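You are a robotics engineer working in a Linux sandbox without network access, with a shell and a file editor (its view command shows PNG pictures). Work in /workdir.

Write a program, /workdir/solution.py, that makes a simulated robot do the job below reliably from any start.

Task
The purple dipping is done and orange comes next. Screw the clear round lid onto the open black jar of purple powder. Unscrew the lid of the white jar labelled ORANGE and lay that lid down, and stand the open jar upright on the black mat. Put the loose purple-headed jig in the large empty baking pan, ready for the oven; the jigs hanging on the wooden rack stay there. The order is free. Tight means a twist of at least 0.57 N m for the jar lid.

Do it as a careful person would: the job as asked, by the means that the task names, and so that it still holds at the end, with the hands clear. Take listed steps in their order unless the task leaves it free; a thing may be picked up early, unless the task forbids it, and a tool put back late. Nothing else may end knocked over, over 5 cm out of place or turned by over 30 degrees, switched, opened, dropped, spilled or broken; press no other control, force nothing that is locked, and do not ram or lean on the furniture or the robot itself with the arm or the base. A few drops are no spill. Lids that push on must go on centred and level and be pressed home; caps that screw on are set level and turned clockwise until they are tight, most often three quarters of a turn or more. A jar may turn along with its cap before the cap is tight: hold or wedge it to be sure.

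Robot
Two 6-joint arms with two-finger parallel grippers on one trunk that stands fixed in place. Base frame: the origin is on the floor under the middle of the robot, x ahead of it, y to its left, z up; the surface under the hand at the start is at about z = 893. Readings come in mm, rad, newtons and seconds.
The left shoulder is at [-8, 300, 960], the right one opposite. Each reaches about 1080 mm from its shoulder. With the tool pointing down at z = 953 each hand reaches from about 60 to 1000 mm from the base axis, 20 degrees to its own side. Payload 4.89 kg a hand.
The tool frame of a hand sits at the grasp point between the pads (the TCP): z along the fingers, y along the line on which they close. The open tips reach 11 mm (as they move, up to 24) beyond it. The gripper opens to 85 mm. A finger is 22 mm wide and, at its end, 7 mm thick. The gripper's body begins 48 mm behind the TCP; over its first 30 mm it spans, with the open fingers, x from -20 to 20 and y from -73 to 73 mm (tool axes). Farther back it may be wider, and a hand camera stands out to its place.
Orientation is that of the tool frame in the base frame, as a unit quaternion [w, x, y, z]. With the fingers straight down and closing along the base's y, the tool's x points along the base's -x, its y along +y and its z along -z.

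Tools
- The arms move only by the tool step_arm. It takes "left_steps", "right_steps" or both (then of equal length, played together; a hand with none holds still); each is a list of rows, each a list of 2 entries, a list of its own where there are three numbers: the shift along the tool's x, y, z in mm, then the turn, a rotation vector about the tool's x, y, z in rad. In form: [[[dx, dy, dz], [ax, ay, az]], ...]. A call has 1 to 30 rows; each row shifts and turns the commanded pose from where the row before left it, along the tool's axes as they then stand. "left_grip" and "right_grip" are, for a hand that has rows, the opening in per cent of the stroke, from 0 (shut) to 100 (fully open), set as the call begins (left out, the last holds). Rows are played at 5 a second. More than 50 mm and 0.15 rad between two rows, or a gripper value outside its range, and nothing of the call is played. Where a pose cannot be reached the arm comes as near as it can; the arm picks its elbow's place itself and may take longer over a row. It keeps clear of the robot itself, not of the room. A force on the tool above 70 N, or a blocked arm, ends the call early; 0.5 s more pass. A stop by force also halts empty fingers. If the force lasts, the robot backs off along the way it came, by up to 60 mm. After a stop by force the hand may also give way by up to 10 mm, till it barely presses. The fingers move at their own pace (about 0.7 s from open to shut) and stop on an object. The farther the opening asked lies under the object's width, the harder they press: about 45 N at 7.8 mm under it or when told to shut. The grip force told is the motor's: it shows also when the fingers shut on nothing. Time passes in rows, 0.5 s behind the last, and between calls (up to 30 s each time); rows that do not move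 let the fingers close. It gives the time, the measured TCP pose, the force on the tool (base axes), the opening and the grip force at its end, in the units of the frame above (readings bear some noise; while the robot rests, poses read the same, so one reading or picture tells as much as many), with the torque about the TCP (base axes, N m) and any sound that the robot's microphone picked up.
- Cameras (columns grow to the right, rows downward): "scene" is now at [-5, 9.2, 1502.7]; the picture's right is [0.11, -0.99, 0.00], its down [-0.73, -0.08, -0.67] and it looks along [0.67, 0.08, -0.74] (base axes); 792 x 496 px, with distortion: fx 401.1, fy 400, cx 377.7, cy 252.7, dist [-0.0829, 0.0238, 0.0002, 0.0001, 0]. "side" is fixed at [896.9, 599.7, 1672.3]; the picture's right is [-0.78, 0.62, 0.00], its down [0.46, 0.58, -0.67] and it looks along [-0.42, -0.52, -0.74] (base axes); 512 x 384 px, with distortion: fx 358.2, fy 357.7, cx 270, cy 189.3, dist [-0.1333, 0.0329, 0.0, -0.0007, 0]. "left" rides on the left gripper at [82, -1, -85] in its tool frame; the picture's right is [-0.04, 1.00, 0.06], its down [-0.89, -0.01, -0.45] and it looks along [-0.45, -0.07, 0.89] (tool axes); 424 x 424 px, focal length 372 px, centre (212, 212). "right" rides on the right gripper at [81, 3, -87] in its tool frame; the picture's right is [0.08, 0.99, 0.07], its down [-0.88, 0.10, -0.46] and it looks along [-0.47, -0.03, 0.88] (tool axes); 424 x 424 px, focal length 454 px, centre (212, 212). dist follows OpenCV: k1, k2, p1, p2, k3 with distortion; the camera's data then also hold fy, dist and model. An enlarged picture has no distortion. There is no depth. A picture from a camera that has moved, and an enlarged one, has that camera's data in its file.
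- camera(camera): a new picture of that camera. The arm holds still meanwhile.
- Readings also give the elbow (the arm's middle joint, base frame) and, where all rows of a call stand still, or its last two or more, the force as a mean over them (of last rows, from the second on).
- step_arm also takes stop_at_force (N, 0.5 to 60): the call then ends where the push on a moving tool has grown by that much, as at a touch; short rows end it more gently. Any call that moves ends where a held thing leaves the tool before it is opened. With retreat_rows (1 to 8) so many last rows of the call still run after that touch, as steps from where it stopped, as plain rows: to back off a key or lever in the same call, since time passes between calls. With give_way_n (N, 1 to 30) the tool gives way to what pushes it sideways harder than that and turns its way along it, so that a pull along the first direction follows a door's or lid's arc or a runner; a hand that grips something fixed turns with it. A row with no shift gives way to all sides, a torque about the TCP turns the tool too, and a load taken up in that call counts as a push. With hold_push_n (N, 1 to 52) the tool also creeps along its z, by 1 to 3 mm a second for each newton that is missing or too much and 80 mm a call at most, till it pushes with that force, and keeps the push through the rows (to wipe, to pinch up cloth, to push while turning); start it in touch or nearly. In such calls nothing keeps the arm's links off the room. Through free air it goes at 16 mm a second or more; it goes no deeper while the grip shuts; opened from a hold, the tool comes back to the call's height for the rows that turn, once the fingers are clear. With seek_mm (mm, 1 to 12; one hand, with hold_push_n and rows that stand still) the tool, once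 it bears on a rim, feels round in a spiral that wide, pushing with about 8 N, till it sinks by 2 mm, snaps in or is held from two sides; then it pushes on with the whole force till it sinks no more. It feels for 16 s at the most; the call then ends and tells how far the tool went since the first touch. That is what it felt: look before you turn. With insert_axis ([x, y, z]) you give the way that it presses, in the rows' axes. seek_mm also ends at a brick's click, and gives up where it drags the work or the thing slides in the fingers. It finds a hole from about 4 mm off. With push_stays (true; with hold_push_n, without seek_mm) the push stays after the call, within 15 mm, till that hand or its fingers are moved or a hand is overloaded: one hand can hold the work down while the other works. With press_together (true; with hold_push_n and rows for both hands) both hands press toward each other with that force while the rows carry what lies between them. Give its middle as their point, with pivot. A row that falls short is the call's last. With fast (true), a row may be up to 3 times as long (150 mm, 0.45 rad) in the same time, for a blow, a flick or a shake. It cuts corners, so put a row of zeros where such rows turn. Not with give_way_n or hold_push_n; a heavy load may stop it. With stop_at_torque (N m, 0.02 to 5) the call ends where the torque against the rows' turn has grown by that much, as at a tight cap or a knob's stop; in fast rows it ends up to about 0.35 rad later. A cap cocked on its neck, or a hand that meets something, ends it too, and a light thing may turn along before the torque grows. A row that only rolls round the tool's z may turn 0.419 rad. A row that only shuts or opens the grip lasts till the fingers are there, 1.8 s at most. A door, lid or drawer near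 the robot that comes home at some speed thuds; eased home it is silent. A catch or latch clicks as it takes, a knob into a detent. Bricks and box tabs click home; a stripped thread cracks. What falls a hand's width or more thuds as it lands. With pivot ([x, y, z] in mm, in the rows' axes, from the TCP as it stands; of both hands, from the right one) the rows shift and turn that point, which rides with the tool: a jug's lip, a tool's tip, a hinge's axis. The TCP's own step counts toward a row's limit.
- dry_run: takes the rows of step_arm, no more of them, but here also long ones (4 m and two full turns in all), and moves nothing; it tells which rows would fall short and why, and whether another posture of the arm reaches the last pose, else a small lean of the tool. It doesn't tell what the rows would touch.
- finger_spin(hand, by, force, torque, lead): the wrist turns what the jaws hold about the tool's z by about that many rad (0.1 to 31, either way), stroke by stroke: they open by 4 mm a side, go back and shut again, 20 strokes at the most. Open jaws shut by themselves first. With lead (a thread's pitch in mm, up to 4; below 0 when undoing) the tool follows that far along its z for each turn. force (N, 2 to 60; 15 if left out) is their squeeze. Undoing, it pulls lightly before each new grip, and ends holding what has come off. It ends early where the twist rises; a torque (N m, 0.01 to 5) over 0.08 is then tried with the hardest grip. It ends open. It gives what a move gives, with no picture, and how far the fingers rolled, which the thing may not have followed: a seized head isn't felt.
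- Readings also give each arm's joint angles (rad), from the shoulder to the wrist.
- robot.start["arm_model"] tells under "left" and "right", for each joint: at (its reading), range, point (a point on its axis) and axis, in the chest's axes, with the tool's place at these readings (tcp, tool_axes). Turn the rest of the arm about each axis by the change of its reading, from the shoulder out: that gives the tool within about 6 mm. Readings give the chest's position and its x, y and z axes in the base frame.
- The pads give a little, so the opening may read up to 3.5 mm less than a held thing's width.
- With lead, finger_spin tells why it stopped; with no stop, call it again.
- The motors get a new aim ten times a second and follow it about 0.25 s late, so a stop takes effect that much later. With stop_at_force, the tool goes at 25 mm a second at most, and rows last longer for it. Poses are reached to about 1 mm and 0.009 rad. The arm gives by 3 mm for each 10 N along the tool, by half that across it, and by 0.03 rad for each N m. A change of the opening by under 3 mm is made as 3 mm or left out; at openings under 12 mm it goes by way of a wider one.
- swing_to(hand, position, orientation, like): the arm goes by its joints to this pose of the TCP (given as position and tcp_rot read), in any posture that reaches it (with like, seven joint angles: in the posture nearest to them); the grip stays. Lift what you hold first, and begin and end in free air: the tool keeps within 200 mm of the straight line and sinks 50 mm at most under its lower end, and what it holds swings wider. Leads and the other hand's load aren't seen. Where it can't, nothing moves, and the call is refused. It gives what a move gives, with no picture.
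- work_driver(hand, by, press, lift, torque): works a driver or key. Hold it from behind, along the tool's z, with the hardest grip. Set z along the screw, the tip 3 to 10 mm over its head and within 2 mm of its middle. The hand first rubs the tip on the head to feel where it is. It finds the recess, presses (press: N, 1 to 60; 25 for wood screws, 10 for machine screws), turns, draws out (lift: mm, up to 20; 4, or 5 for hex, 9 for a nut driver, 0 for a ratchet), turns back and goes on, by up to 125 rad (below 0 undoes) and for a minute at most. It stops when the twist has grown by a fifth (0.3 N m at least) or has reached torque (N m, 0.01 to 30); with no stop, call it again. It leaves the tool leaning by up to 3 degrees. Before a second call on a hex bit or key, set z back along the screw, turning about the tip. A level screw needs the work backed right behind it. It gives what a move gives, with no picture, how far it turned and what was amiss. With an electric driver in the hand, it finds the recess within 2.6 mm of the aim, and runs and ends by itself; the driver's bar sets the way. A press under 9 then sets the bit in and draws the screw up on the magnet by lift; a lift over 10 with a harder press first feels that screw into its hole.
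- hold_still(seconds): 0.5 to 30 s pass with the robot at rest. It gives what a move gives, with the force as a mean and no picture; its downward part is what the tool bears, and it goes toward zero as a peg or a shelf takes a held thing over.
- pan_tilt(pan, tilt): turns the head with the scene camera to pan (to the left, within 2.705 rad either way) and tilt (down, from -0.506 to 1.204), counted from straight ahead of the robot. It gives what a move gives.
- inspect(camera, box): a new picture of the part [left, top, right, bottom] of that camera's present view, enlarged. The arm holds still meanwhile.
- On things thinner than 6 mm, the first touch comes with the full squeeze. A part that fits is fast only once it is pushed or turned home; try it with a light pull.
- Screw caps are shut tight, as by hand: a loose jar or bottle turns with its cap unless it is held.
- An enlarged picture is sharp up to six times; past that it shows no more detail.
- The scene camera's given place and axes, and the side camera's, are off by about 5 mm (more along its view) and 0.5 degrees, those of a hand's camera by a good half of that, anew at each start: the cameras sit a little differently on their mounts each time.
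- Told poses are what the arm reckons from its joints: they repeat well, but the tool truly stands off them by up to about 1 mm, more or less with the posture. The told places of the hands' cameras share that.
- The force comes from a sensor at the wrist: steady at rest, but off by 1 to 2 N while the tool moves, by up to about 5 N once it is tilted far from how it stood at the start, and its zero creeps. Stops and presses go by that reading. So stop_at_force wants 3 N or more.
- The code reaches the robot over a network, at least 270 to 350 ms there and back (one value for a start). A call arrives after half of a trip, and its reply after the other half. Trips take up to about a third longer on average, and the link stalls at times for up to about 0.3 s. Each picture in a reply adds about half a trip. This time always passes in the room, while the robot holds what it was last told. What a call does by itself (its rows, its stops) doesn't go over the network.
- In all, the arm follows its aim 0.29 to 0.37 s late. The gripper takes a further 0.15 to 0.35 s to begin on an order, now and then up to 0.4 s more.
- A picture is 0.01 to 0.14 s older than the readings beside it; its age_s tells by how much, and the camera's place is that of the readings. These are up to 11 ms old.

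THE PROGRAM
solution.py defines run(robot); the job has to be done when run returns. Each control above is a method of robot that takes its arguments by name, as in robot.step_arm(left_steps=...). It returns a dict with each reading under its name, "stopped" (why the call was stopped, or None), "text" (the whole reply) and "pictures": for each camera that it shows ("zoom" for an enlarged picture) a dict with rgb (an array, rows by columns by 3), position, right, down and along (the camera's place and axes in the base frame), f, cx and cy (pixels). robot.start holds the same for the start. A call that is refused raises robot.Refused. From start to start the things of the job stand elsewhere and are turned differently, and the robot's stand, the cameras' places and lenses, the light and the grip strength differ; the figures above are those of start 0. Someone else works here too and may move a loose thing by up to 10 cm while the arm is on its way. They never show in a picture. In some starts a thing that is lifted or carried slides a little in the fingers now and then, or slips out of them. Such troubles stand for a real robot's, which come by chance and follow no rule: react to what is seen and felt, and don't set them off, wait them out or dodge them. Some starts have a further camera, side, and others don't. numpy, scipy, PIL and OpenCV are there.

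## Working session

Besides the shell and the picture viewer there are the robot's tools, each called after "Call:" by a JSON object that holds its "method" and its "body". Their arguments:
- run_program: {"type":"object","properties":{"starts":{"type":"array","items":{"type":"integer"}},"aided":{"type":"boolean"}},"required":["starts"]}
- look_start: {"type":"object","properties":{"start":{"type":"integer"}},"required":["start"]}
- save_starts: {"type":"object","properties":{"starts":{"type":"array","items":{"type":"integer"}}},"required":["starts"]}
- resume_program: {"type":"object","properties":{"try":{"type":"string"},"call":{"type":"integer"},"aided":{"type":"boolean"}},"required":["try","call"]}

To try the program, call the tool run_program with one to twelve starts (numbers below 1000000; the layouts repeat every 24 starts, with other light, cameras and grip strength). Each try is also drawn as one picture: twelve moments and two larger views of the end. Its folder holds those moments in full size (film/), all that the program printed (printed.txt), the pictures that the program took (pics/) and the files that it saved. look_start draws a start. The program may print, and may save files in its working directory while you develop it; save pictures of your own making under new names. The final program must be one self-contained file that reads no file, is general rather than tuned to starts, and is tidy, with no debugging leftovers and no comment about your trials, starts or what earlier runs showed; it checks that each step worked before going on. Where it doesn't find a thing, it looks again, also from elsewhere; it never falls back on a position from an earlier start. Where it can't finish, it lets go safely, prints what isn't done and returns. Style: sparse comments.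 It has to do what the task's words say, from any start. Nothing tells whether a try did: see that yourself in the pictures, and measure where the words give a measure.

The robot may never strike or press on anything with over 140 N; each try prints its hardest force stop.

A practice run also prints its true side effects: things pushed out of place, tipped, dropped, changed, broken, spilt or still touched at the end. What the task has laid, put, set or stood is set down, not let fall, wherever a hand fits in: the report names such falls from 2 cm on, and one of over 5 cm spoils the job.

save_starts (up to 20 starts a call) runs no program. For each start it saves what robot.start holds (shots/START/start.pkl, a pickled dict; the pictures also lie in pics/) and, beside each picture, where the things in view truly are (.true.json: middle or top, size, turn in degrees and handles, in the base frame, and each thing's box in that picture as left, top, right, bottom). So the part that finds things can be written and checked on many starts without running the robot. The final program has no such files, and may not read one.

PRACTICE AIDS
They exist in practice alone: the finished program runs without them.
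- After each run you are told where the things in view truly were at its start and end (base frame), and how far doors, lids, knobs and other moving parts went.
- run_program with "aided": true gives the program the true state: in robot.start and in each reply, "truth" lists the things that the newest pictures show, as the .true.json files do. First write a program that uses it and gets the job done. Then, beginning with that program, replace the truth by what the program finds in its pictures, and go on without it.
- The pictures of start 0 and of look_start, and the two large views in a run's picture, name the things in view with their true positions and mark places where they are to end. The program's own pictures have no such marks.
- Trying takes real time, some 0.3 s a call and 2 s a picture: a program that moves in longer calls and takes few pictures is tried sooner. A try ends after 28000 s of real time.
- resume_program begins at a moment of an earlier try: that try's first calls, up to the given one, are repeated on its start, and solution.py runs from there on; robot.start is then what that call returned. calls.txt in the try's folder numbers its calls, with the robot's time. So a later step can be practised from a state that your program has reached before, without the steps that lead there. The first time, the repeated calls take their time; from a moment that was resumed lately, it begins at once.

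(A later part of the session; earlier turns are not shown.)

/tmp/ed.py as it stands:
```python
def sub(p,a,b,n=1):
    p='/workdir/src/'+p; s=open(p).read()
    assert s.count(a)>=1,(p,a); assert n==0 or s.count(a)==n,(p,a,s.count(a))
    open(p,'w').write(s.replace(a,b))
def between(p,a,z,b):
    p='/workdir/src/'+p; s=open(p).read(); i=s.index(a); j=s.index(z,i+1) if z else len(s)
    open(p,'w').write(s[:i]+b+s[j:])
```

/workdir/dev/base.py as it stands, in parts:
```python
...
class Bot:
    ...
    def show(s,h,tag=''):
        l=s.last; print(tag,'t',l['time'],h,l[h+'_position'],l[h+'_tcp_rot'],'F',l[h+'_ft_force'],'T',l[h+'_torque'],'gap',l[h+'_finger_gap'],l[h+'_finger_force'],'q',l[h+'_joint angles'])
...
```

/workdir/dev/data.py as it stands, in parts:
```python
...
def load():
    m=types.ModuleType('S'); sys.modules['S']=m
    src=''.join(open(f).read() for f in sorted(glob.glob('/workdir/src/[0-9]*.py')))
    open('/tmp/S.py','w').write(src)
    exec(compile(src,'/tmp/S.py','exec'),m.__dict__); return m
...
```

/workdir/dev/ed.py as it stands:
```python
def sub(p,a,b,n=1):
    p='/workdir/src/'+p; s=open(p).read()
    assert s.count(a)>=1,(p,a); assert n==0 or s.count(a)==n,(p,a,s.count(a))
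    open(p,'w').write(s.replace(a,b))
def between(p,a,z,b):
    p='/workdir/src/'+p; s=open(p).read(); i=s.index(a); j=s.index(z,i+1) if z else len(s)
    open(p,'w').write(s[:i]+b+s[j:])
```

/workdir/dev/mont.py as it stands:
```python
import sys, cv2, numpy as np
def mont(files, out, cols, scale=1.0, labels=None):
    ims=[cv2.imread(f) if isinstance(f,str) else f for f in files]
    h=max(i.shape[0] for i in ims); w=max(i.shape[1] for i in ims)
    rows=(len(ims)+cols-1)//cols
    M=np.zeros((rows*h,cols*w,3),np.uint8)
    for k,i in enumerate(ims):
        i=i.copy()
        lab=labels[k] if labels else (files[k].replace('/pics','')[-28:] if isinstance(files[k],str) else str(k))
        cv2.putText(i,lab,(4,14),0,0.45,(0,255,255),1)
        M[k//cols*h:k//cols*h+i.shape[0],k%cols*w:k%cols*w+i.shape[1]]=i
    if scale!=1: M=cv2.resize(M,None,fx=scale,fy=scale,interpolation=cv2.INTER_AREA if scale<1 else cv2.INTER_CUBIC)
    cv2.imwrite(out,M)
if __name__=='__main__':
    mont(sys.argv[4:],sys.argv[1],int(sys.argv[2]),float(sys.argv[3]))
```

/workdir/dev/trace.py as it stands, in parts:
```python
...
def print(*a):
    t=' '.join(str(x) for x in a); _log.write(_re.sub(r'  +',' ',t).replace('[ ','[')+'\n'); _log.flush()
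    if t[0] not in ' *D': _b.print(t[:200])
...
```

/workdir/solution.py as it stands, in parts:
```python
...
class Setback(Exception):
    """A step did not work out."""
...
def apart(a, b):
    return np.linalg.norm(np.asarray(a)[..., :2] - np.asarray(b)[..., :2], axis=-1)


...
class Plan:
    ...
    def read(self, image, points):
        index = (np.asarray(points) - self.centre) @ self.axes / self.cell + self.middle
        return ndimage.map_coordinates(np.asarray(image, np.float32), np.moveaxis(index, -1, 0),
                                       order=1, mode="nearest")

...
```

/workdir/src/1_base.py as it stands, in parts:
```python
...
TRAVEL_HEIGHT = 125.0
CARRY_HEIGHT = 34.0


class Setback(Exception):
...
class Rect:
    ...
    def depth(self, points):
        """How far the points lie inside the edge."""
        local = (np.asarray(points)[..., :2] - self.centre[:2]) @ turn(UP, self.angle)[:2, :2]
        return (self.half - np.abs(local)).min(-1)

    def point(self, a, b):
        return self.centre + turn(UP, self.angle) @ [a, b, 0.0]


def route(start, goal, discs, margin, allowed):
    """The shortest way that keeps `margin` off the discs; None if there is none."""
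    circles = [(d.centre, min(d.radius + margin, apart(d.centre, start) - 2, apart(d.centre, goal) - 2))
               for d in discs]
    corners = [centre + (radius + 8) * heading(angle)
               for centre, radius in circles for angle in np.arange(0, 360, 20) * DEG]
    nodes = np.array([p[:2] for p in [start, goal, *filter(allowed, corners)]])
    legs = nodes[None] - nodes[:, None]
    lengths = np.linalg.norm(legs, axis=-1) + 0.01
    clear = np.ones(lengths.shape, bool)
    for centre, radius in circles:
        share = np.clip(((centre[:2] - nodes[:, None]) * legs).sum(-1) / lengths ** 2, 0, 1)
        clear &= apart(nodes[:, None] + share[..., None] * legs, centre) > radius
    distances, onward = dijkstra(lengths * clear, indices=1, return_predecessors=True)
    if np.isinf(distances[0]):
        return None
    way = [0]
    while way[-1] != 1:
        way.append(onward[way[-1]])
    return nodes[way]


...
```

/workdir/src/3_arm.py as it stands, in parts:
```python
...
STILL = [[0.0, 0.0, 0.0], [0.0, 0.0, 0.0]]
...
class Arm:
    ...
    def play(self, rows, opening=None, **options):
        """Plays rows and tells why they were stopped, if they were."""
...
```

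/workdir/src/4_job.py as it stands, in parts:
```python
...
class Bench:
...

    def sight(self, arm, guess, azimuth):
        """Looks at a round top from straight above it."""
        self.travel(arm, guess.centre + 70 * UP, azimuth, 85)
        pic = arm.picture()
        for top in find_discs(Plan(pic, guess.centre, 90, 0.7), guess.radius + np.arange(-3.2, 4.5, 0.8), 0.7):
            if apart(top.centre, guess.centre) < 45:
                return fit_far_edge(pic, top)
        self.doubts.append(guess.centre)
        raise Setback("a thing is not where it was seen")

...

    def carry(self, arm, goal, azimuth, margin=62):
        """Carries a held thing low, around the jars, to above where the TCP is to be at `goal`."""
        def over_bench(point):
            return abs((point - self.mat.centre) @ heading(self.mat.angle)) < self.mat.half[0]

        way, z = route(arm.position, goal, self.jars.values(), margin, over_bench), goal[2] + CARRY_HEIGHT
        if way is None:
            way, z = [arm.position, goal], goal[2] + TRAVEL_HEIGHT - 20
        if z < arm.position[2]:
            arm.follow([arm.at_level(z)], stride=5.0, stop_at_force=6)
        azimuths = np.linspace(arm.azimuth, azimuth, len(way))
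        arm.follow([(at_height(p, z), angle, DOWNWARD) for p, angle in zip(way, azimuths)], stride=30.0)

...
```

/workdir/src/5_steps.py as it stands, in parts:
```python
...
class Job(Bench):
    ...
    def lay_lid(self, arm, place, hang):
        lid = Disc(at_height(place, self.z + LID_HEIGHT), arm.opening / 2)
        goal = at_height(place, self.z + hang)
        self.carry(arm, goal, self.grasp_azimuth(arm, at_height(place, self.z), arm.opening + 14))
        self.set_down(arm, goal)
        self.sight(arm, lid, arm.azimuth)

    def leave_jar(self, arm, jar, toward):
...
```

```bash
cd /workdir && grep -n "jig" runs/015_start143/trace.txt | cut -c1-150 | grep -v "travel\|rise\|park" | head -50
```

```text
223:* locate purple jig Jig[714.1 -400.4 885.4] 141 s0.45 pic 
225: 524.3 r move_jig<put_jig_in_pan [713.8 -399.3 951.5] az 134 gap 36.0/0 F [-0.6 -0.3 1.3] Tz 0.05 
226: 527.4 r pick_up<move_jig<put_jig_in_pan [714.7 -398.6 928.7] az 134 gap 31.9/0 F [-0.5 0.7 1.7] Tz 0.03 
227: 529.1 r touch<pick_up<move_jig [713.9 -398.8 912.4] az 134 gap 31.9/0 F [-0.7 0. 1.9] Tz 0.03 
228: 532.0 r touch<pick_up<move_jig [713.8 -398.4 902.7] az 134 gap 32.5/0 F [-0.4 0.2 1.9] Tz 0.04 STOP
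229: 533.1 r pick_up<move_jig<put_jig_in_pan [713.5 -398.5 904.6] az 134 gap 32.5/0 F [0.3 0.1 1.8] Tz 0.02 
232: 537.6 r carry<move_jig<put_jig_in_pan [664.8 -205.3 941.3] az 134 gap 17.1/36 F [-0.2 0.4 1.5] Tz 0.04 
233: 539.6 r touch<set_down<move_jig [664.2 -205.2 917.3] az 134 gap 17.1/36 F [-0.9 0.4 1.8] Tz 0.02 
234: 542.4 r touch<set_down<move_jig [664.3 -205.5 907.5] az 134 gap 17.1/36 F [-0.1 -0.2 2.3] Tz 0.02 STOP
235: 543.9 r grip<set_down<move_jig [664.2 -205.5 907.5] az 134 gap 30.7/0 F [-0.4 -0.1 1.6] Tz 0.02 
238:* locate purple jig Jig[666.6 -208.6 885.4] 134 s0.41 pic 
240: 568.8 r move_jig<put_jig_in_pan [664.6 -207.8 951.4] az 128 gap 36.3/0 F [-0.4 1. 1.6] Tz 0.03 
241: 570.9 r pick_up<move_jig<put_jig_in_pan [663.7 -206.6 929.6] az 128 gap 32.5/0 F [0. 0.4 1.7] Tz 0.03 
242: 572.6 r touch<pick_up<move_jig [664.6 -207.4 911.6] az 128 gap 32.5/0 F [-0.7 0.4 2. ] Tz 0.04 
243: 575.0 r touch<pick_up<move_jig [664.7 -207.1 905.2] az 128 gap 32.5/0 F [-0.3 0.2 1.8] Tz 0.05 STOP
244: 576.1 r pick_up<move_jig<put_jig_in_pan [664. -207. 907.2] az 129 gap 32.5/0 F [-0.5 0.4 0.5] Tz 0.02 
247: 580.5 r carry<move_jig<put_jig_in_pan [649.4 19.2 941.8] az 128 gap 17.1/35 F [-0.1 0.8 0.7] Tz 0.04 
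248: 582.4 r touch<set_down<move_jig [649.4 20.1 917.5] az 128 gap 17.1/36 F [-0.3 -0.1 1.7] Tz 0.03 
249: 585.3 r touch<set_down<move_jig [649.7 20. 907.4] az 128 gap 17.1/36 F [0. 0.1 2.2] Tz 0.03 STOP
250: 586.8 r grip<set_down<move_jig [649.7 20. 907.4] az 128 gap 31.6/0 F [-0.4 0.1 1.8] Tz 0.03 
253:* locate purple jig Jig[652.4 20.3 885.4] 136 s0.40 pic 
255: 611.3 l move_jig<put_jig_in_pan [654.2 17.6 951.7] az 126 gap 36.0/0 F [0.3 -1. 0.2] Tz 0.02 
256: 613.5 l pick_up<move_jig<put_jig_in_pan [653.4 16.6 929.3] az 126 gap 31.9/0 F [-0.2 -0.6 1.1] Tz 0.02 
257: 615.2 l touch<pick_up<move_jig [653.7 16.3 912.4] az 126 gap 31.9/0 F [-0.4 0.1 0.4] Tz 0.01 
258: 617.7 l touch<pick_up<move_jig [653.3 16.5 905.5] az 126 gap 31.9/0 F [-0.2 -0.8 1.3] Tz 0.01 STOP
259: 618.8 l pick_up<move_jig<put_jig_in_pan [653.7 16.6 906.8] az 126 gap 31.9/0 F [-0.1 -0.6 -0.2] Tz 0.00 
262: 623.8 l carry<move_jig<put_jig_in_pan [600. 294.7 942.1] az 126 gap 17.1/36 F [-0.1 -0.1 0.1] Tz 0.01 
263: 625.9 l touch<set_down<move_jig [599.2 293.4 917.2] az 126 gap 17.1/36 F [-0.9 -0.2 0.6] Tz 0.01 
264: 628.5 l touch<set_down<move_jig [599.3 293.6 908.5] az 126 gap 17.1/36 F [-0.4 -0.7 1.3] Tz 0.01 STOP
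265: 630.1 l grip<set_down<move_jig [599.4 293.6 908.5] az 126 gap 30.7/0 F [-0.3 -0.4 0.9] Tz 0.02 
268:* locate purple jig Jig[600.3 299.4 885.4] 132 s0.43 pic 
```

```bash
cd /workdir && python3 - <<'E'
import sys; sys.path.insert(0,'dev')
from ed import *
sub('src/4_job.py' if 'def sight' in open('src/4_job.py').read() else 'src/3_arm.py','def sight(self, arm, guess, azimuth):','def sight(self, arm, guess, azimuth, least=0.65):')
sub('src/4_job.py','guess.radius + np.arange(-3.2, 4.5, 0.8), 0.7):','guess.radius + np.arange(-3.2, 4.5, 0.8), least):')
sub('src/5_steps.py','        self.sight(arm, lid, arm.azimuth)\n','        self.sight(arm, lid, arm.azimuth, least=0.55)\n')
E
cat > dev/faults.py <<'E'


# ---- dev fault injection: the first carry of each thing loses it half way
_of=Arm.follow; _hit=set()
def _ff(self,poses,*a,**k):
    f=_sys._getframe(1); names=[]
    while f: names.append(f.f_code.co_name); f=f.f_back
    key=None
    if self.holding and apart(self.position,poses[-1][0])>40:
        for n in ('move_orange_jar','move_jig','seat_lid','lay_lid'):
            if n in names: key=n; break
    if key and key not in _hit:
        _hit.add(key)
        rows=self.rows(poses,30.0)
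        self.play(rows[:max(1,int(len(rows)*(0.35 if key=='seat_lid' else 0.6)))])
        self.play([STILL],self.opening+8); self.play([STILL],0)
        print('INJECTED slip in',key)
        raise Setback('the held thing left the tool')
    return _of(self,poses,*a,**k)
_ff.__name__='follow'
Arm.follow=_ff
E
cat > build.sh <<'E'
#!/bin/bash
cd /workdir; cat src/[0-9]*.py > solution.py
[ -n "$1" ] && cat dev/trace.py >> solution.py
[ "$1" = faults ] && cat dev/faults.py >> solution.py
python3 -c "import solution"; rm -f trace.txt
E
./build.sh faults
```

```text
Traceback (most recent call last):
  File "<stdin>", line 3, in <module>
  File "/workdir/dev/ed.py", line 2, in sub
    p='/workdir/src/'+p; s=open(p).read()
                           ~~~~^^^
FileNotFoundError: [Errno 2] No such file or directory: '/workdir/src/src/4_job.py'
```

Call:
{"method": "run_program", "body": {"starts": [120,123,127,129,134,139]}}

```text
start 120: the program ran to its end; ended at 702 s after 295 calls; force stops 0; side effects: none; picture: runs/017_start120/film.png
truly, at the start (base frame, mm): powder paint jar middle [523.0, -172.0, 930.0], turned 94.0 degrees; powder paint jar middle [591.0, -389.0, 928.0], turned -175.0 degrees; black bench mat top [616.0, -109.0, 895.0], turned 178.0 degrees; freshly painted jig middle [704.0, -356.0, 898.0], turned 179.0 degrees; baking pan middle [562.0, 284.0, 901.0], turned 6.0 degrees; jar lid middle [591.0, -389.0, 960.0], turned -175.0 degrees; tweezers leg middle [518.0, -316.0, 900.0], turned to -0.0 degrees (shut 0.0, open 4.0); long tweezers middle [529.0, -310.0, 900.0], turned -11.0 degrees; spare masking pin middle [547.0, -278.0, 897.0], turned -99.0 degrees; spare masking pin middle [538.0, -237.0, 897.0], turned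 -96.0 degrees; flat parts box lid middle [705.0, -265.0, 912.0], turned to -0.0 degrees (shut 0.0, open 150.0); jar lid middle [505.0, -41.0, 901.0], turned 178.0 degrees; flat parts box middle [704.0, -262.0, 901.0], turned -149.0 degrees; split ring middle [710.0, -268.0, 900.0], turned 178.0 degrees; left oven door middle [737.0, -611.0, 1066.0], turned to 0.0 degrees (shut 0.0, open 105.0); split ring middle [737.0, -257.0, 900.0], turned 178.0 degrees
truly, at the end (base frame, mm): powder paint jar middle [523.0, -173.0, 930.0], turned 93.0 degrees; powder paint jar middle [545.0, -50.0, 930.0], turned -175.0 degrees; black bench mat top [616.0, -109.0, 895.0], turned 178.0 degrees; freshly painted jig middle [557.0, 285.0, 901.0], turned -176.0 degrees; baking pan middle [562.0, 284.0, 901.0], turned 6.0 degrees; tweezers leg middle [518.0, -316.0, 900.0], turned to -0.0 degrees (shut 0.0, open 4.0); long tweezers middle [529.0, -310.0, 900.0], turned -11.0 degrees; jar lid middle [523.0, -173.0, 963.0], turned -93.0 degrees; spare masking pin middle [547.0, -279.0, 897.0], turned -99.0 degrees; spare masking pin middle [538.0, -237.0, 897.0], turned -96.0 degrees; forceps handle middle [607.0, 553.0, 895.0], turned to -0.0 degrees (shut 0.0, open 30.0); locking forceps middle [618.0, 579.0, 895.0], turned 122.0 degrees; jig with eyes middle [642.0, -710.0, 1239.0], turned 149.0 degrees; fan switch middle [447.0, 639.0, 801.0], turned to -0.0 degrees (shut 0.0, open 50.0)
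truly, parts that move: tweezers leg turns from 0 (shut) to 4 (open) degrees: -0 at the start, -0 to -0 on the way, -0 at the end; flat parts box lid turns from 0 (shut) to 150 (open) degrees: -0 at the start, -0 to -0 on the way, -0 at the end; left oven door turns from 0 (shut) to 105 (open) degrees: 0 at the start, 0 to 0 on the way, 0 at the end; forceps handle turns from 0 (shut) to 30 (open) degrees: -0 at the start, -0 to -0 on the way, -0 at the end; foam-lined jig box lid turns from 0 (shut) to 150 (open) degrees: -0 at the start, -0 to -0 on the way, -0 at the end; fan switch turns from 0 (shut) to 50 (open) degrees: -0 at the start, -0 to -0 on the way, -0 at the end
INJECTED slip in seat_lid
Setback in shut_purple_jar: the held thing left the tool
The purple jar is shut with 0.81 N m.
INJECTED slip in move_orange_jar
Setback in open_orange_jar: the held thing left the tool
INJECTED slip in lay_lid
Setback in open_orange_jar: the held thing left the tool
INJECTED slip in move_jig
Setback in put_jig_in_pan: the held thing left the tool

start 123: the program ran to its end; ended at 904 s after 399 calls; force stops 0; side effects: pad box was pushed out of place; picture: runs/017_start123/film.png
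truly, at the start (base frame, mm): powder paint jar middle [500.0, -148.0, 917.0], turned 106.0 degrees; powder paint jar middle [642.0, -427.0, 914.0], turned 157.0 degrees; black bench mat top [653.0, -145.0, 882.0], turned 174.0 degrees; freshly painted jig middle [725.0, -400.0, 884.0], turned 175.0 degrees; baking pan middle [637.0, 216.0, 887.0], turned -3.0 degrees; jar lid middle [642.0, -427.0, 947.0], turned 157.0 degrees; tweezers leg middle [561.0, -345.0, 886.0], turned to -0.0 degrees (shut 0.0, open 4.0); long tweezers middle [567.0, -333.0, 886.0], turned 23.0 degrees; spare masking pin middle [573.0, -311.0, 883.0], turned -102.0 degrees; spare masking pin middle [566.0, -269.0, 883.0], turned -99.0 degrees; jig with eyes middle [641.0, -751.0, 1221.0], turned 145.0 degrees; jar lid middle [545.0, -70.0, 887.0], turned 174.0 degrees; left oven door middle [742.0, -657.0, 1051.0], turned to 0.0 degrees (shut 0.0, open 105.0); flat parts box lid middle [733.0, -308.0, 898.0], turned to -0.0 degrees (shut 0.0, open 150.0); spare masking pin middle [556.0, -155.0, 883.0], turned -78.0 degrees; flat parts box middle [731.0, -305.0, 887.0], turned -152.0 degrees
truly, at the end (base frame, mm): powder paint jar middle [500.0, -148.0, 917.0], turned 105.0 degrees; powder paint jar middle [500.0, 14.0, 917.0], turned -67.0 degrees; black bench mat top [652.0, -145.0, 882.0], turned 174.0 degrees; freshly painted jig middle [550.0, 177.0, 921.0], turned 124.0 degrees; baking pan middle [637.0, 216.0, 887.0], turned -3.0 degrees; long tweezers middle [567.0, -333.0, 886.0], turned 29.0 degrees; tweezers leg middle [561.0, -345.0, 886.0], turned to -0.0 degrees (shut 0.0, open 4.0); spare masking pin middle [572.0, -311.0, 883.0], turned -101.0 degrees; jar lid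 middle [500.0, -148.0, 949.0], turned -87.0 degrees; spare masking pin middle [566.0, -269.0, 883.0], turned -99.0 degrees; jar lid middle [638.0, -281.0, 896.0], turned 30.0 degrees; fan switch middle [531.0, 618.0, 789.0], turned to -0.0 degrees (shut 0.0, open 50.0)
truly, parts that move: tweezers leg turns from 0 (shut) to 4 (open) degrees: -0 at the start, -0 to -0 on the way, -0 at the end; left oven door turns from 0 (shut) to 105 (open) degrees: 0 at the start, 0 to 0 on the way, 0 at the end; flat parts box lid turns from 0 (shut) to 150 (open) degrees: -0 at the start, -0 to -0 on the way, -0 at the end; fan switch turns from 0 (shut) to 50 (open) degrees: -0 at the start, -0 to -0 on the way, -0 at the end; foam-lined jig box lid turns from 0 (shut) to 150 (open) degrees: -0 at the start, -0 to -0 on the way, -0 at the end; forceps handle turns from 0 (shut) to 30 (open) degrees: -0 at the start, -0 to -0 on the way, -0 at the end
INJECTED slip in seat_lid
Setback in shut_purple_jar: the held thing left the tool
The purple jar is shut with 0.81 N m.
INJECTED slip in move_orange_jar
Setback in open_orange_jar: the held thing left the tool
INJECTED slip in lay_lid
Setback in open_orange_jar: the held thing left the tool
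Setback in open_orange_jar: a thing is not where it was seen
Setback in open_orange_jar: the right hand closed to 66 mm
Setback in open_orange_jar: the right hand closed to 66 mm
Not done: unscrewing the orange jar's lid and laying it down.
INJECTED slip in move_jig
Setback in put_jig_in_pan: the held thing left the tool
Setback in put_jig_in_pan: the right hand closed to 0 mm
Setback in put_jig_in_pan: the thing did not come to rest on the bench

start 127: the program ran to its end; ended at 809 s after 349 calls; force stops 0; side effects: none; picture: runs/017_start127/film.png
truly, at the start (base frame, mm): powder paint jar middle [551.0, -56.0, 874.0], turned -170.0 degrees; powder paint jar middle [671.0, -267.0, 871.0], turned -176.0 degrees; black bench mat top [658.0, 7.0, 843.0], turned -178.0 degrees; freshly painted jig middle [753.0, -203.0, 845.0], turned -177.0 degrees; baking pan middle [551.0, 407.0, 848.0], turned 150.0 degrees; jar lid middle [671.0, -267.0, 900.0], turned -176.0 degrees; left oven door middle [799.0, -425.0, 1004.0], turned to 0.0 degrees (shut 0.0, open 105.0); jar lid middle [556.0, 59.0, 848.0], turned -178.0 degrees; tweezers leg middle [574.0, -170.0, 847.0], turned to -0.0 degrees (shut 0.0, open 4.0); long tweezers middle [582.0, -162.0, 847.0], turned 6.0 degrees; powder paint jar middle [941.0, -431.0, 1185.0], turned -166.0 degrees; jar lid middle [941.0, -431.0, 1213.0], turned -166.0 degrees; wooden jig rack middle [656.0, -642.0, 1077.0], turned -117.0 degrees; spare masking pin middle [610.0, -147.0, 844.0], turned -94.0 degrees; spare masking pin middle [576.0, -14.0, 844.0], turned -70.0 degrees; skirted bass jig middle [932.0, -431.0, 1238.0], turned -178.0 degrees
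truly, at the end (base frame, mm): powder paint jar middle [551.0, -57.0, 874.0], turned -170.0 degrees; powder paint jar middle [608.0, 120.0, 874.0], turned -175.0 degrees; black bench mat top [658.0, 7.0, 843.0], turned -178.0 degrees; freshly painted jig middle [548.0, 406.0, 852.0], turned 98.0 degrees; baking pan middle [551.0, 407.0, 848.0], turned 150.0 degrees; forceps handle middle [587.0, 518.0, 842.0], turned to -0.0 degrees (shut 0.0, open 30.0); locking forceps middle [584.0, 543.0, 842.0], turned 149.0 degrees; jig with eyes middle [674.0, -616.0, 1167.0], turned 153.0 degrees; jig with eyes middle [651.0, -662.0, 1167.0], turned 153.0 degrees; extinguisher strap middle [471.0, -801.0, 1082.0], turned to 0.0 degrees (shut 0.0, open 110.0); jig with eyes middle [722.0, -519.0, 1167.0], turned 153.0 degrees; wooden jig rack middle [656.0, -642.0, 1077.0], turned -117.0 degrees; fan switch middle [459.0, 652.0, 755.0], turned to -0.0 degrees (shut 0.0, open 50.0); fire extinguisher middle [453.0, -837.0, 1075.0], turned -178.0 degrees
truly, parts that move: left oven door turns from 0 (shut) to 105 (open) degrees: 0 at the start, 0 to 0 on the way, 0 at the end; tweezers leg turns from 0 (shut) to 4 (open) degrees: -0 at the start, -0 to -0 on the way, -0 at the end; forceps handle turns from 0 (shut) to 30 (open) degrees: -0 at the start, -0 to -0 on the way, -0 at the end; extinguisher strap turns from 0 (shut) to 110 (open) degrees: 0 at the start, 0 to 0 on the way, 0 at the end; fan switch turns from 0 (shut) to 50 (open) degrees: -0 at the start, -0 to -0 on the way, -0 at the end; foam-lined jig box lid turns from 0 (shut) to 150 (open) degrees: -0 at the start, -0 to -0 on the way, -0 at the end; flat parts box lid turns from 0 (shut) to 150 (open)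 degrees: -0 at the start, -0 to -0 on the way, -0 at the end
INJECTED slip in seat_lid
Setback in shut_purple_jar: the held thing left the tool
The purple jar is shut with 1.12 N m.
INJECTED slip in move_orange_jar
Setback in open_orange_jar: the held thing left the tool
INJECTED slip in lay_lid
Setback in open_orange_jar: the held thing left the tool
Setback in open_orange_jar: a thing is not where it was seen
Setback in open_orange_jar: a thing is not where it was seen
Setback in open_orange_jar: a thing is not where it was seen
Not done: unscrewing the orange jar's lid and laying it down.
INJECTED slip in move_jig
Setback in put_jig_in_pan: the held thing left the tool

start 129: the program ran to its end; ended at 691 s after 292 calls; force stops 0; side effects: jig bare1 was pushed out of place; picture: runs/017_start129/film.png
truly, at the start (base frame, mm): powder paint jar middle [631.0, -65.0, 885.0], turned -27.0 degrees; powder paint jar middle [671.0, -320.0, 882.0], turned -162.0 degrees; black bench mat top [685.0, -11.0, 851.0], turned -180.0 degrees; freshly painted jig middle [782.0, -251.0, 853.0], turned -179.0 degrees; baking pan middle [613.0, 407.0, 856.0], turned 73.0 degrees; jar lid middle [671.0, -320.0, 914.0], turned -162.0 degrees; jig with eyes middle [735.0, -596.0, 1175.0], turned 151.0 degrees; left oven door middle [823.0, -496.0, 1012.0], turned to 0.0 degrees (shut 0.0, open 105.0); jar lid middle [575.0, 50.0, 856.0], turned -180.0 degrees; spare masking pin middle [625.0, -180.0, 852.0], turned -96.0 degrees; tweezers leg middle [629.0, -160.0, 855.0], turned to -0.0 degrees (shut 0.0, open 4.0); jig with eyes middle [677.0, -702.0, 1175.0], turned 151.0 degrees; long tweezers middle [636.0, -150.0, 855.0], turned 19.0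 degrees; spare masking pin middle [614.0, -140.0, 852.0], turned -93.0 degrees; spare masking pin middle [593.0, -31.0, 852.0], turned -72.0 degrees; flat parts box lid middle [779.0, -160.0, 866.0], turned to -0.0 degrees (shut 0.0, open 150.0)
truly, at the end (base frame, mm): powder paint jar middle [631.0, -65.0, 885.0], turned -27.0 degrees; powder paint jar middle [650.0, 115.0, 885.0], turned -161.0 degrees; black bench mat top [685.0, -11.0, 851.0], turned -180.0 degrees; freshly painted jig middle [606.0, 396.0, 856.0], turned -156.0 degrees; baking pan middle [613.0, 407.0, 856.0], turned 73.0 degrees; ball jig middle [590.0, 385.0, 856.0], turned 9.0 degrees; jig with eyes middle [735.0, -596.0, 1175.0], turned 151.0 degrees; jig with eyes middle [677.0, -702.0, 1175.0], turned 151.0 degrees
truly, parts that move: left oven door turns from 0 (shut) to 105 (open) degrees: 0 at the start, 0 to 0 on the way, 0 at the end; tweezers leg turns from 0 (shut) to 4 (open) degrees: -0 at the start, -0 to -0 on the way, -0 at the end; flat parts box lid turns from 0 (shut) to 150 (open) degrees: -0 at the start, -0 to -0 on the way, -0 at the end; foam-lined jig box lid turns from 0 (shut) to 150 (open) degrees: -0 at the start, -0 to -0 on the way, -0 at the end; forceps handle turns from 0 (shut) to 30 (open) degrees: -0 at the start, -0 to -0 on the way, -0 at the end
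INJECTED slip in seat_lid
Setback in shut_purple_jar: the held thing left the tool
The purple jar is shut with 0.81 N m.
INJECTED slip in move_orange_jar
Setback in open_orange_jar: the held thing left the tool
INJECTED slip in lay_lid
Setback in open_orange_jar: the held thing left the tool
INJECTED slip in move_jig
Setback in put_jig_in_pan: the held thing left the tool

start 134: the program ran to its end; ended at 828 s after 362 calls; force stops 0; side effects: none; picture: runs/017_start134/film.png
truly, at the start (base frame, mm): powder paint jar middle [546.0, -139.0, 832.0], turned -156.0 degrees; powder paint jar middle [659.0, -359.0, 830.0], turned -175.0 degrees; black bench mat top [663.0, -93.0, 801.0], turned 177.0 degrees; freshly painted jig middle [739.0, -321.0, 803.0], turned 178.0 degrees; baking pan middle [640.0, 246.0, 806.0], turned 174.0 degrees; jar lid middle [659.0, -359.0, 860.0], turned -175.0 degrees; left oven door middle [764.0, -552.0, 954.0], turned to 0.0 degrees (shut 0.0, open 105.0); jig with eyes middle [677.0, -641.0, 1107.0], turned 148.0 degrees; tweezers leg middle [558.0, -267.0, 805.0], turned to -0.0 degrees (shut 0.0, open 4.0); long tweezers middle [567.0, -259.0, 805.0], turned 1.0 degrees; spare masking pin middle [598.0, -247.0, 802.0], turned -100.0 degrees; jar lid middle [563.0, -30.0, 806.0], turned 177.0 degrees; flat parts box lid middle [742.0, -237.0, 817.0], turned to -0.0 degrees (shut 0.0, open 150.0); flat parts box middle [740.0, -234.0, 806.0], turned -150.0 degrees; spare masking pin middle [576.0, -106.0, 802.0], turned -76.0 degrees; wooden jig rack middle [595.0, -761.0, 1023.0], turned -122.0 degrees
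truly, at the end (base frame, mm): powder paint jar middle [547.0, -137.0, 832.0], turned -165.0 degrees; powder paint jar middle [632.0, 43.0, 832.0], turned -174.0 degrees; black bench mat top [663.0, -93.0, 801.0], turned 177.0 degrees; freshly painted jig middle [721.0, 26.0, 818.0], turned 151.0 degrees; baking pan middle [640.0, 246.0, 806.0], turned 174.0 degrees; tweezers leg middle [558.0, -267.0, 805.0], turned to -0.0 degrees (shut 0.0, open 4.0); long tweezers middle [567.0, -259.0, 805.0], turned 1.0 degrees; jig with eyes middle [677.0, -641.0, 1107.0], turned 148.0 degrees; jar lid middle [547.0, -137.0, 862.0], turned -100.0 degrees; spare masking pin middle [598.0, -247.0, 802.0], turned -100.0 degrees; fan switch middle [522.0, 591.0, 717.0], turned to -0.0 degrees (shut 0.0, open 50.0); wooden jig rack middle [595.0, -761.0, 1023.0], turned -122.0 degrees; spare masking pin middle [590.0, -209.0, 802.0], turned -97.0 degrees; forceps handle middle [664.0, 409.0, 800.0], turned to -0.0 degrees (shut 0.0, open 30.0); locking forceps middle [656.0, 434.0, 800.0], turned 160.0 degrees
truly, parts that move: left oven door turns from 0 (shut) to 105 (open) degrees: 0 at the start, 0 to 0 on the way, 0 at the end; tweezers leg turns from 0 (shut) to 4 (open) degrees: -0 at the start, -0 to -0 on the way, -0 at the end; flat parts box lid turns from 0 (shut) to 150 (open) degrees: -0 at the start, -0 to -0 on the way, -0 at the end; fan switch turns from 0 (shut) to 50 (open) degrees: -0 at the start, -0 to -0 on the way, -0 at the end; forceps handle turns from 0 (shut) to 30 (open) degrees: -0 at the start, -0 to -0 on the way, -0 at the end; foam-lined jig box lid turns from 0 (shut) to 150 (open) degrees: -0 at the start, -0 to -0 on the way, -0 at the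 end
INJECTED slip in seat_lid
Setback in shut_purple_jar: the held thing left the tool
The purple jar is shut with 0.87 N m.
INJECTED slip in move_orange_jar
Setback in open_orange_jar: the held thing left the tool
INJECTED slip in lay_lid
Setback in open_orange_jar: the held thing left the tool
Setback in open_orange_jar: the right hand closed to 60 mm
INJECTED slip in move_jig
Setback in put_jig_in_pan: the held thing left the tool
Setback in put_jig_in_pan: the right hand closed to 0 mm
Setback in put_jig_in_pan: the right hand closed to 0 mm
Setback in put_jig_in_pan: the left hand closed to 0 mm
Setback in put_jig_in_pan: the left hand closed to 0 mm
Not done: putting the jig in the baking pan.

start 139: the program ran to its end; ended at 778 s after 323 calls; force stops 0; side effects: none; picture: runs/017_start139/film.png
truly, at the start (base frame, mm): powder paint jar middle [588.0, 166.0, 909.0], turned 113.0 degrees; powder paint jar middle [688.0, -276.0, 906.0], turned -173.0 degrees; black bench mat top [644.0, 4.0, 875.0], turned -174.0 degrees; freshly painted jig middle [764.0, -225.0, 877.0], turned -173.0 degrees; baking pan middle [532.0, 370.0, 880.0], turned 172.0 degrees; jar lid middle [528.0, 54.0, 880.0], turned -174.0 degrees; long tweezers middle [593.0, -143.0, 879.0], turned 7.0 degrees; tweezers leg middle [585.0, -152.0, 879.0], turned to -0.0 degrees (shut 0.0, open 4.0); spare masking pin middle [586.0, -131.0, 876.0], turned -88.0 degrees; spare masking pin middle [601.0, -170.0, 876.0], turned -91.0 degrees; spare masking pin middle [554.0, -25.0, 876.0], turned -67.0 degrees; jar lid middle [688.0, -276.0, 938.0], turned -173.0 degrees; ball jig middle [635.0, 31.0, 878.0], turned -130.0 degrees; foam-lined jig box lid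 middle [727.0, 64.0, 895.0], turned to -0.0 degrees (shut 0.0, open 150.0); ball jig middle [668.0, 37.0, 878.0], turned -169.0 degrees; hard foam pad middle [726.0, 69.0, 884.0], turned -174.0 degrees
truly, at the end (base frame, mm): powder paint jar middle [588.0, 165.0, 909.0], turned 113.0 degrees; powder paint jar middle [537.0, -91.0, 909.0], turned -179.0 degrees; black bench mat top [645.0, 4.0, 875.0], turned -174.0 degrees; freshly painted jig middle [643.0, -85.0, 879.0], turned -144.0 degrees; baking pan middle [532.0, 370.0, 880.0], turned 172.0 degrees; locking forceps middle [600.0, 581.0, 874.0], turned -135.0 degrees; forceps handle middle [628.0, 577.0, 874.0], turned to -0.0 degrees (shut 0.0, open 30.0); fan switch middle [380.0, 705.0, 784.0], turned to -0.0 degrees (shut 0.0, open 50.0); jig with eyes middle [751.0, -575.0, 1205.0], turned 157.0 degrees
truly, parts that move: tweezers leg turns from 0 (shut) to 4 (open) degrees: -0 at the start, -0 to -0 on the way, -0 at the end; foam-lined jig box lid turns from 0 (shut) to 150 (open) degrees: -0 at the start, -0 to -0 on the way, -0 at the end; forceps handle turns from 0 (shut) to 30 (open) degrees: -0 at the start, -0 to -0 on the way, -0 at the end; fan switch turns from 0 (shut) to 50 (open) degrees: -0 at the start, -0 to -0 on the way, -0 at the end; flat parts box lid turns from 0 (shut) to 150 (open) degrees: -0 at the start, -0 to -0 on the way, -0 at the end; left oven door turns from 0 (shut) to 105 (open) degrees: 0 at the start, 0 to 0 on the way, 0 at the end
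INJECTED slip in seat_lid
Setback in shut_purple_jar: the held thing left the tool
The purple jar is shut with 0.86 N m.
INJECTED slip in move_orange_jar
Setback in open_orange_jar: the held thing left the tool
INJECTED slip in lay_lid
Setback in open_orange_jar: the held thing left the tool
INJECTED slip in move_jig
Setback in put_jig_in_pan: the held thing left the tool
Setback in put_jig_in_pan: the left hand closed to 0 mm
Setback in put_jig_in_pan: the left hand closed to 0 mm
Setback in put_jig_in_pan: the left hand closed to 0 mm
Setback in put_jig_in_pan: the left hand closed to 0 mm
Not done: putting the jig in the baking pan.
```

```bash
cd /workdir && python3 - <<'E'
import sys; sys.path.insert(0,'dev')
from ed import *
sub('4_job.py','def sight(self, arm, guess, azimuth):','def sight(self, arm, guess, azimuth, least=0.65):')
sub('4_job.py','guess.radius + np.arange(-3.2, 4.5, 0.8), 0.7):','guess.radius + np.arange(-3.2, 4.5, 0.8), least):')
sub('5_steps.py','        self.sight(arm, lid, arm.azimuth)\n','        self.sight(arm, lid, arm.azimuth, least=0.55)\n')
E
cat > dev/show.py <<'E'
import sys; sys.path.insert(0,'dev')
import pickle, numpy as np, cv2
from mont import mont
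# show.py cols scale run:idx,idx ...   or   show.py run (list)
if len(sys.argv)==2:
    p=pickle.load(open('runs/%s/pics.pkl'%sys.argv[1],'rb'))
    print(' '.join('%d:%s'%(i,b.split('<')[-1]) for i,(a,b,c) in enumerate(p))); sys.exit()
ims=[];labs=[]
for a in sys.argv[3:]:
    r,ix=a.split(':'); p=pickle.load(open('runs/%s/pics.pkl'%r,'rb'))
    for i in ix.split(','):
        im=np.ascontiguousarray(p[int(i)][2]['rgb'][...,::-1]); s=424/max(im.shape[:2])
        ims.append(cv2.resize(im,None,fx=s,fy=s,interpolation=cv2.INTER_AREA)); labs.append(r[-3:]+':'+i+' '+p[int(i)][1].split('<')[-1])
mont(ims,'view/a.png',int(sys.argv[1]),float(sys.argv[2]),labs)
E
for s in 123 127 129 134 139; do python3 dev/show.py 017_start$s | tr ' ' '\n' | tail -42 | grep -v "locate\|map_mat" | tr '\n' ' '; echo; done
```

```text
59:measure 60:measure 61:measure 62:measure 63:pick_lid 64:fetch_white_lid 74:measure 75:measure 76:measure 77:measure 78:pick_lid 79:check_orange_jar 82:move_jig 83:pick_jig 84:pick_jig 87:move_jig 88:pick_jig 89:pick_jig 92:move_jig 93:pick_jig 94:pick_jig 95:put_jig_in_pan 
51:measure 52:measure 53:fetch_white_lid 63:measure 64:measure 65:check_orange_jar 68:move_jig 69:pick_jig 70:pick_jig 73:move_jig 74:pick_jig 75:pick_jig 81:move_jig 82:pick_jig 83:pick_jig 84:put_jig_in_pan 
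9:measure 10:measure 11:measure 12:pick_lid 13:shut_purple_jar 16:measure 17:measure 18:measure 19:measure 20:pick_lid 21:open_orange_jar 23:approach_jar 24:approach_jar 25:open_orange_jar 27:approach_jar 28:approach_jar 29:approach_jar 30:approach_jar 31:fetch_white_lid 33:measure 34:measure 35:pick_lid 36:lay_lid 37:check_orange_jar 40:move_jig 41:pick_jig 42:pick_jig 45:move_jig 46:pick_jig 47:pick_jig 48:put_jig_in_pan 
41:measure 42:measure 43:pick_lid 44:fetch_white_lid 50:measure 51:measure 52:measure 53:measure 54:pick_lid 55:lay_lid 56:check_orange_jar 59:move_jig 60:pick_jig 61:pick_jig 65:move_jig 66:pick_jig 67:pick_jig 70:move_jig 71:pick_jig 72:pick_jig 75:move_jig 76:pick_jig 77:pick_jig 80:move_jig 81:pick_jig 82:pick_jig 
21:open_orange_jar 23:approach_jar 24:approach_jar 25:open_orange_jar 27:approach_jar 28:approach_jar 29:approach_jar 30:approach_jar 31:fetch_white_lid 33:measure 34:measure 35:pick_lid 36:lay_lid 37:check_orange_jar 40:move_jig 41:pick_jig 42:pick_jig 45:move_jig 46:pick_jig 47:pick_jig 50:move_jig 51:pick_jig 52:pick_jig 55:move_jig 56:pick_jig 57:pick_jig 60:move_jig 61:pick_jig 62:pick_jig 
```

```bash
cd /workdir && python3 dev/show.py 4 0.85 017_start123:63,88,89,94 017_start127:51,63 017_start129:46,47 017_start134:43,67 017_start139:46,47
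```

```text
(no output)
```

View /workdir/view/a.png

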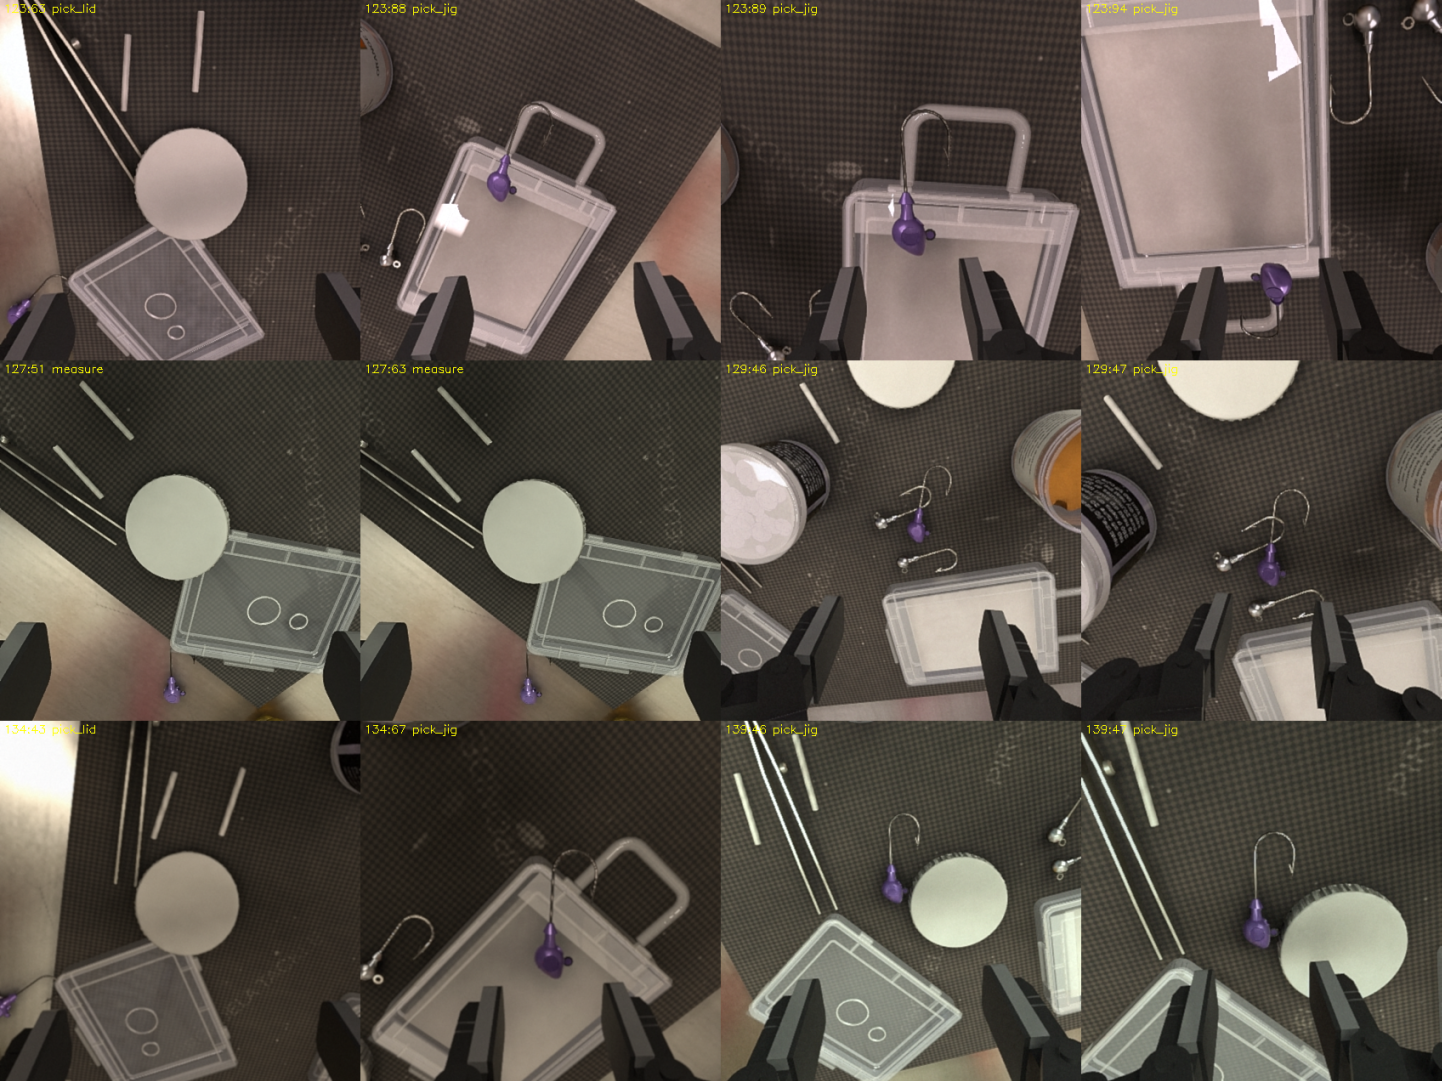

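```bash
cd /workdir && cp -r src dev/src_016 && python3 - <<'E'
import sys; sys.path.insert(0,'dev')
from ed import *
print(open('dev/ed.py').read())
s=open('src/1_base.py').read()
a=s.index('def route('); z=s.index('    if np.isinf(distances[0]):')
s=s[:a]+'''def route(start, goal, points, price):
    """The cheapest way in short legs between the points; None if there is none."""
    nodes = np.vstack([start, goal, points])
    lengths, prices = apart(nodes[None], nodes[:, None]) + 0.01, price(nodes)
    legs = np.where(lengths < 35, lengths * (prices[None] + prices[:, None]), 0)
    distances, onward = dijkstra(legs, indices=1, return_predecessors=True)
'''+s[z:]
open('src/1_base.py','w').write(s)

s=open('src/4_job.py').read()
a=s.index('    def carry('); z=s.index('        if way is None:')
s=s[:a]+'''    def plan_way(self, arm, goal):
        """A way around the jars that stays over bare mat as far as it can."""
        def price(points):
            room = np.where(self.mat.depth(points) > 0, self.mat_plan.read(self.room, points), 0)
            return 1 + 4 * np.exp(-room / 20) + 12 * np.exp(-self.mat_plan.read(self.bulk_room, points) / 20)

        ends = np.array([arm.position, goal])
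        points = np.array([self.mat.point(a, b) for a in np.arange(10 - self.mat.half[0], self.mat.half[0] - 10, 15)
                           for b in np.arange(-600, 600, 15)])
        usable = (self.mat.depth(points) > min(self.mat.depth(ends).min(), 0) - 15) & (
            apart(points, arm.pivots[0]) < max(*apart(ends, arm.pivots[0]), EASY_REACH))
        for jar in self.jars.values():
            usable &= apart(points, jar.centre) > min(*apart(ends, jar.centre), jar.radius + 64)
        return route(*ends, points[usable], price)

    def carry(self, arm, goal, azimuth):
        """Carries a held thing low, to above where the TCP is to be at `goal`."""
        way, z = self.plan_way(arm, goal), goal[2] + CARRY_HEIGHT
'''+s[z:]
s=s.replace("for p, angle in zip(way, azimuths)], stride=30.0)","for p, angle in zip(way, azimuths)], stride=36.0)")
open('src/4_job.py','w').write(s)
sub('1_base.py','CARRY_HEIGHT = 34.0\n','CARRY_HEIGHT = 34.0\nEASY_REACH = 860.0\n')
E
grep -h "carry" runs/01[356]_*/trace.txt | grep jig | awk '{print $2}' | sort | uniq -c
```

```text
def sub(p,a,b,n=1):
    p='/workdir/src/'+p; s=open(p).read()
    assert s.count(a)>=1,(p,a); assert n==0 or s.count(a)==n,(p,a,s.count(a))
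    open(p,'w').write(s.replace(a,b))
def between(p,a,z,b):
    p='/workdir/src/'+p; s=open(p).read(); i=s.index(a); j=s.index(z,i+1) if z else len(s)
    open(p,'w').write(s[:i]+b+s[j:])

     23 l
     36 r
```

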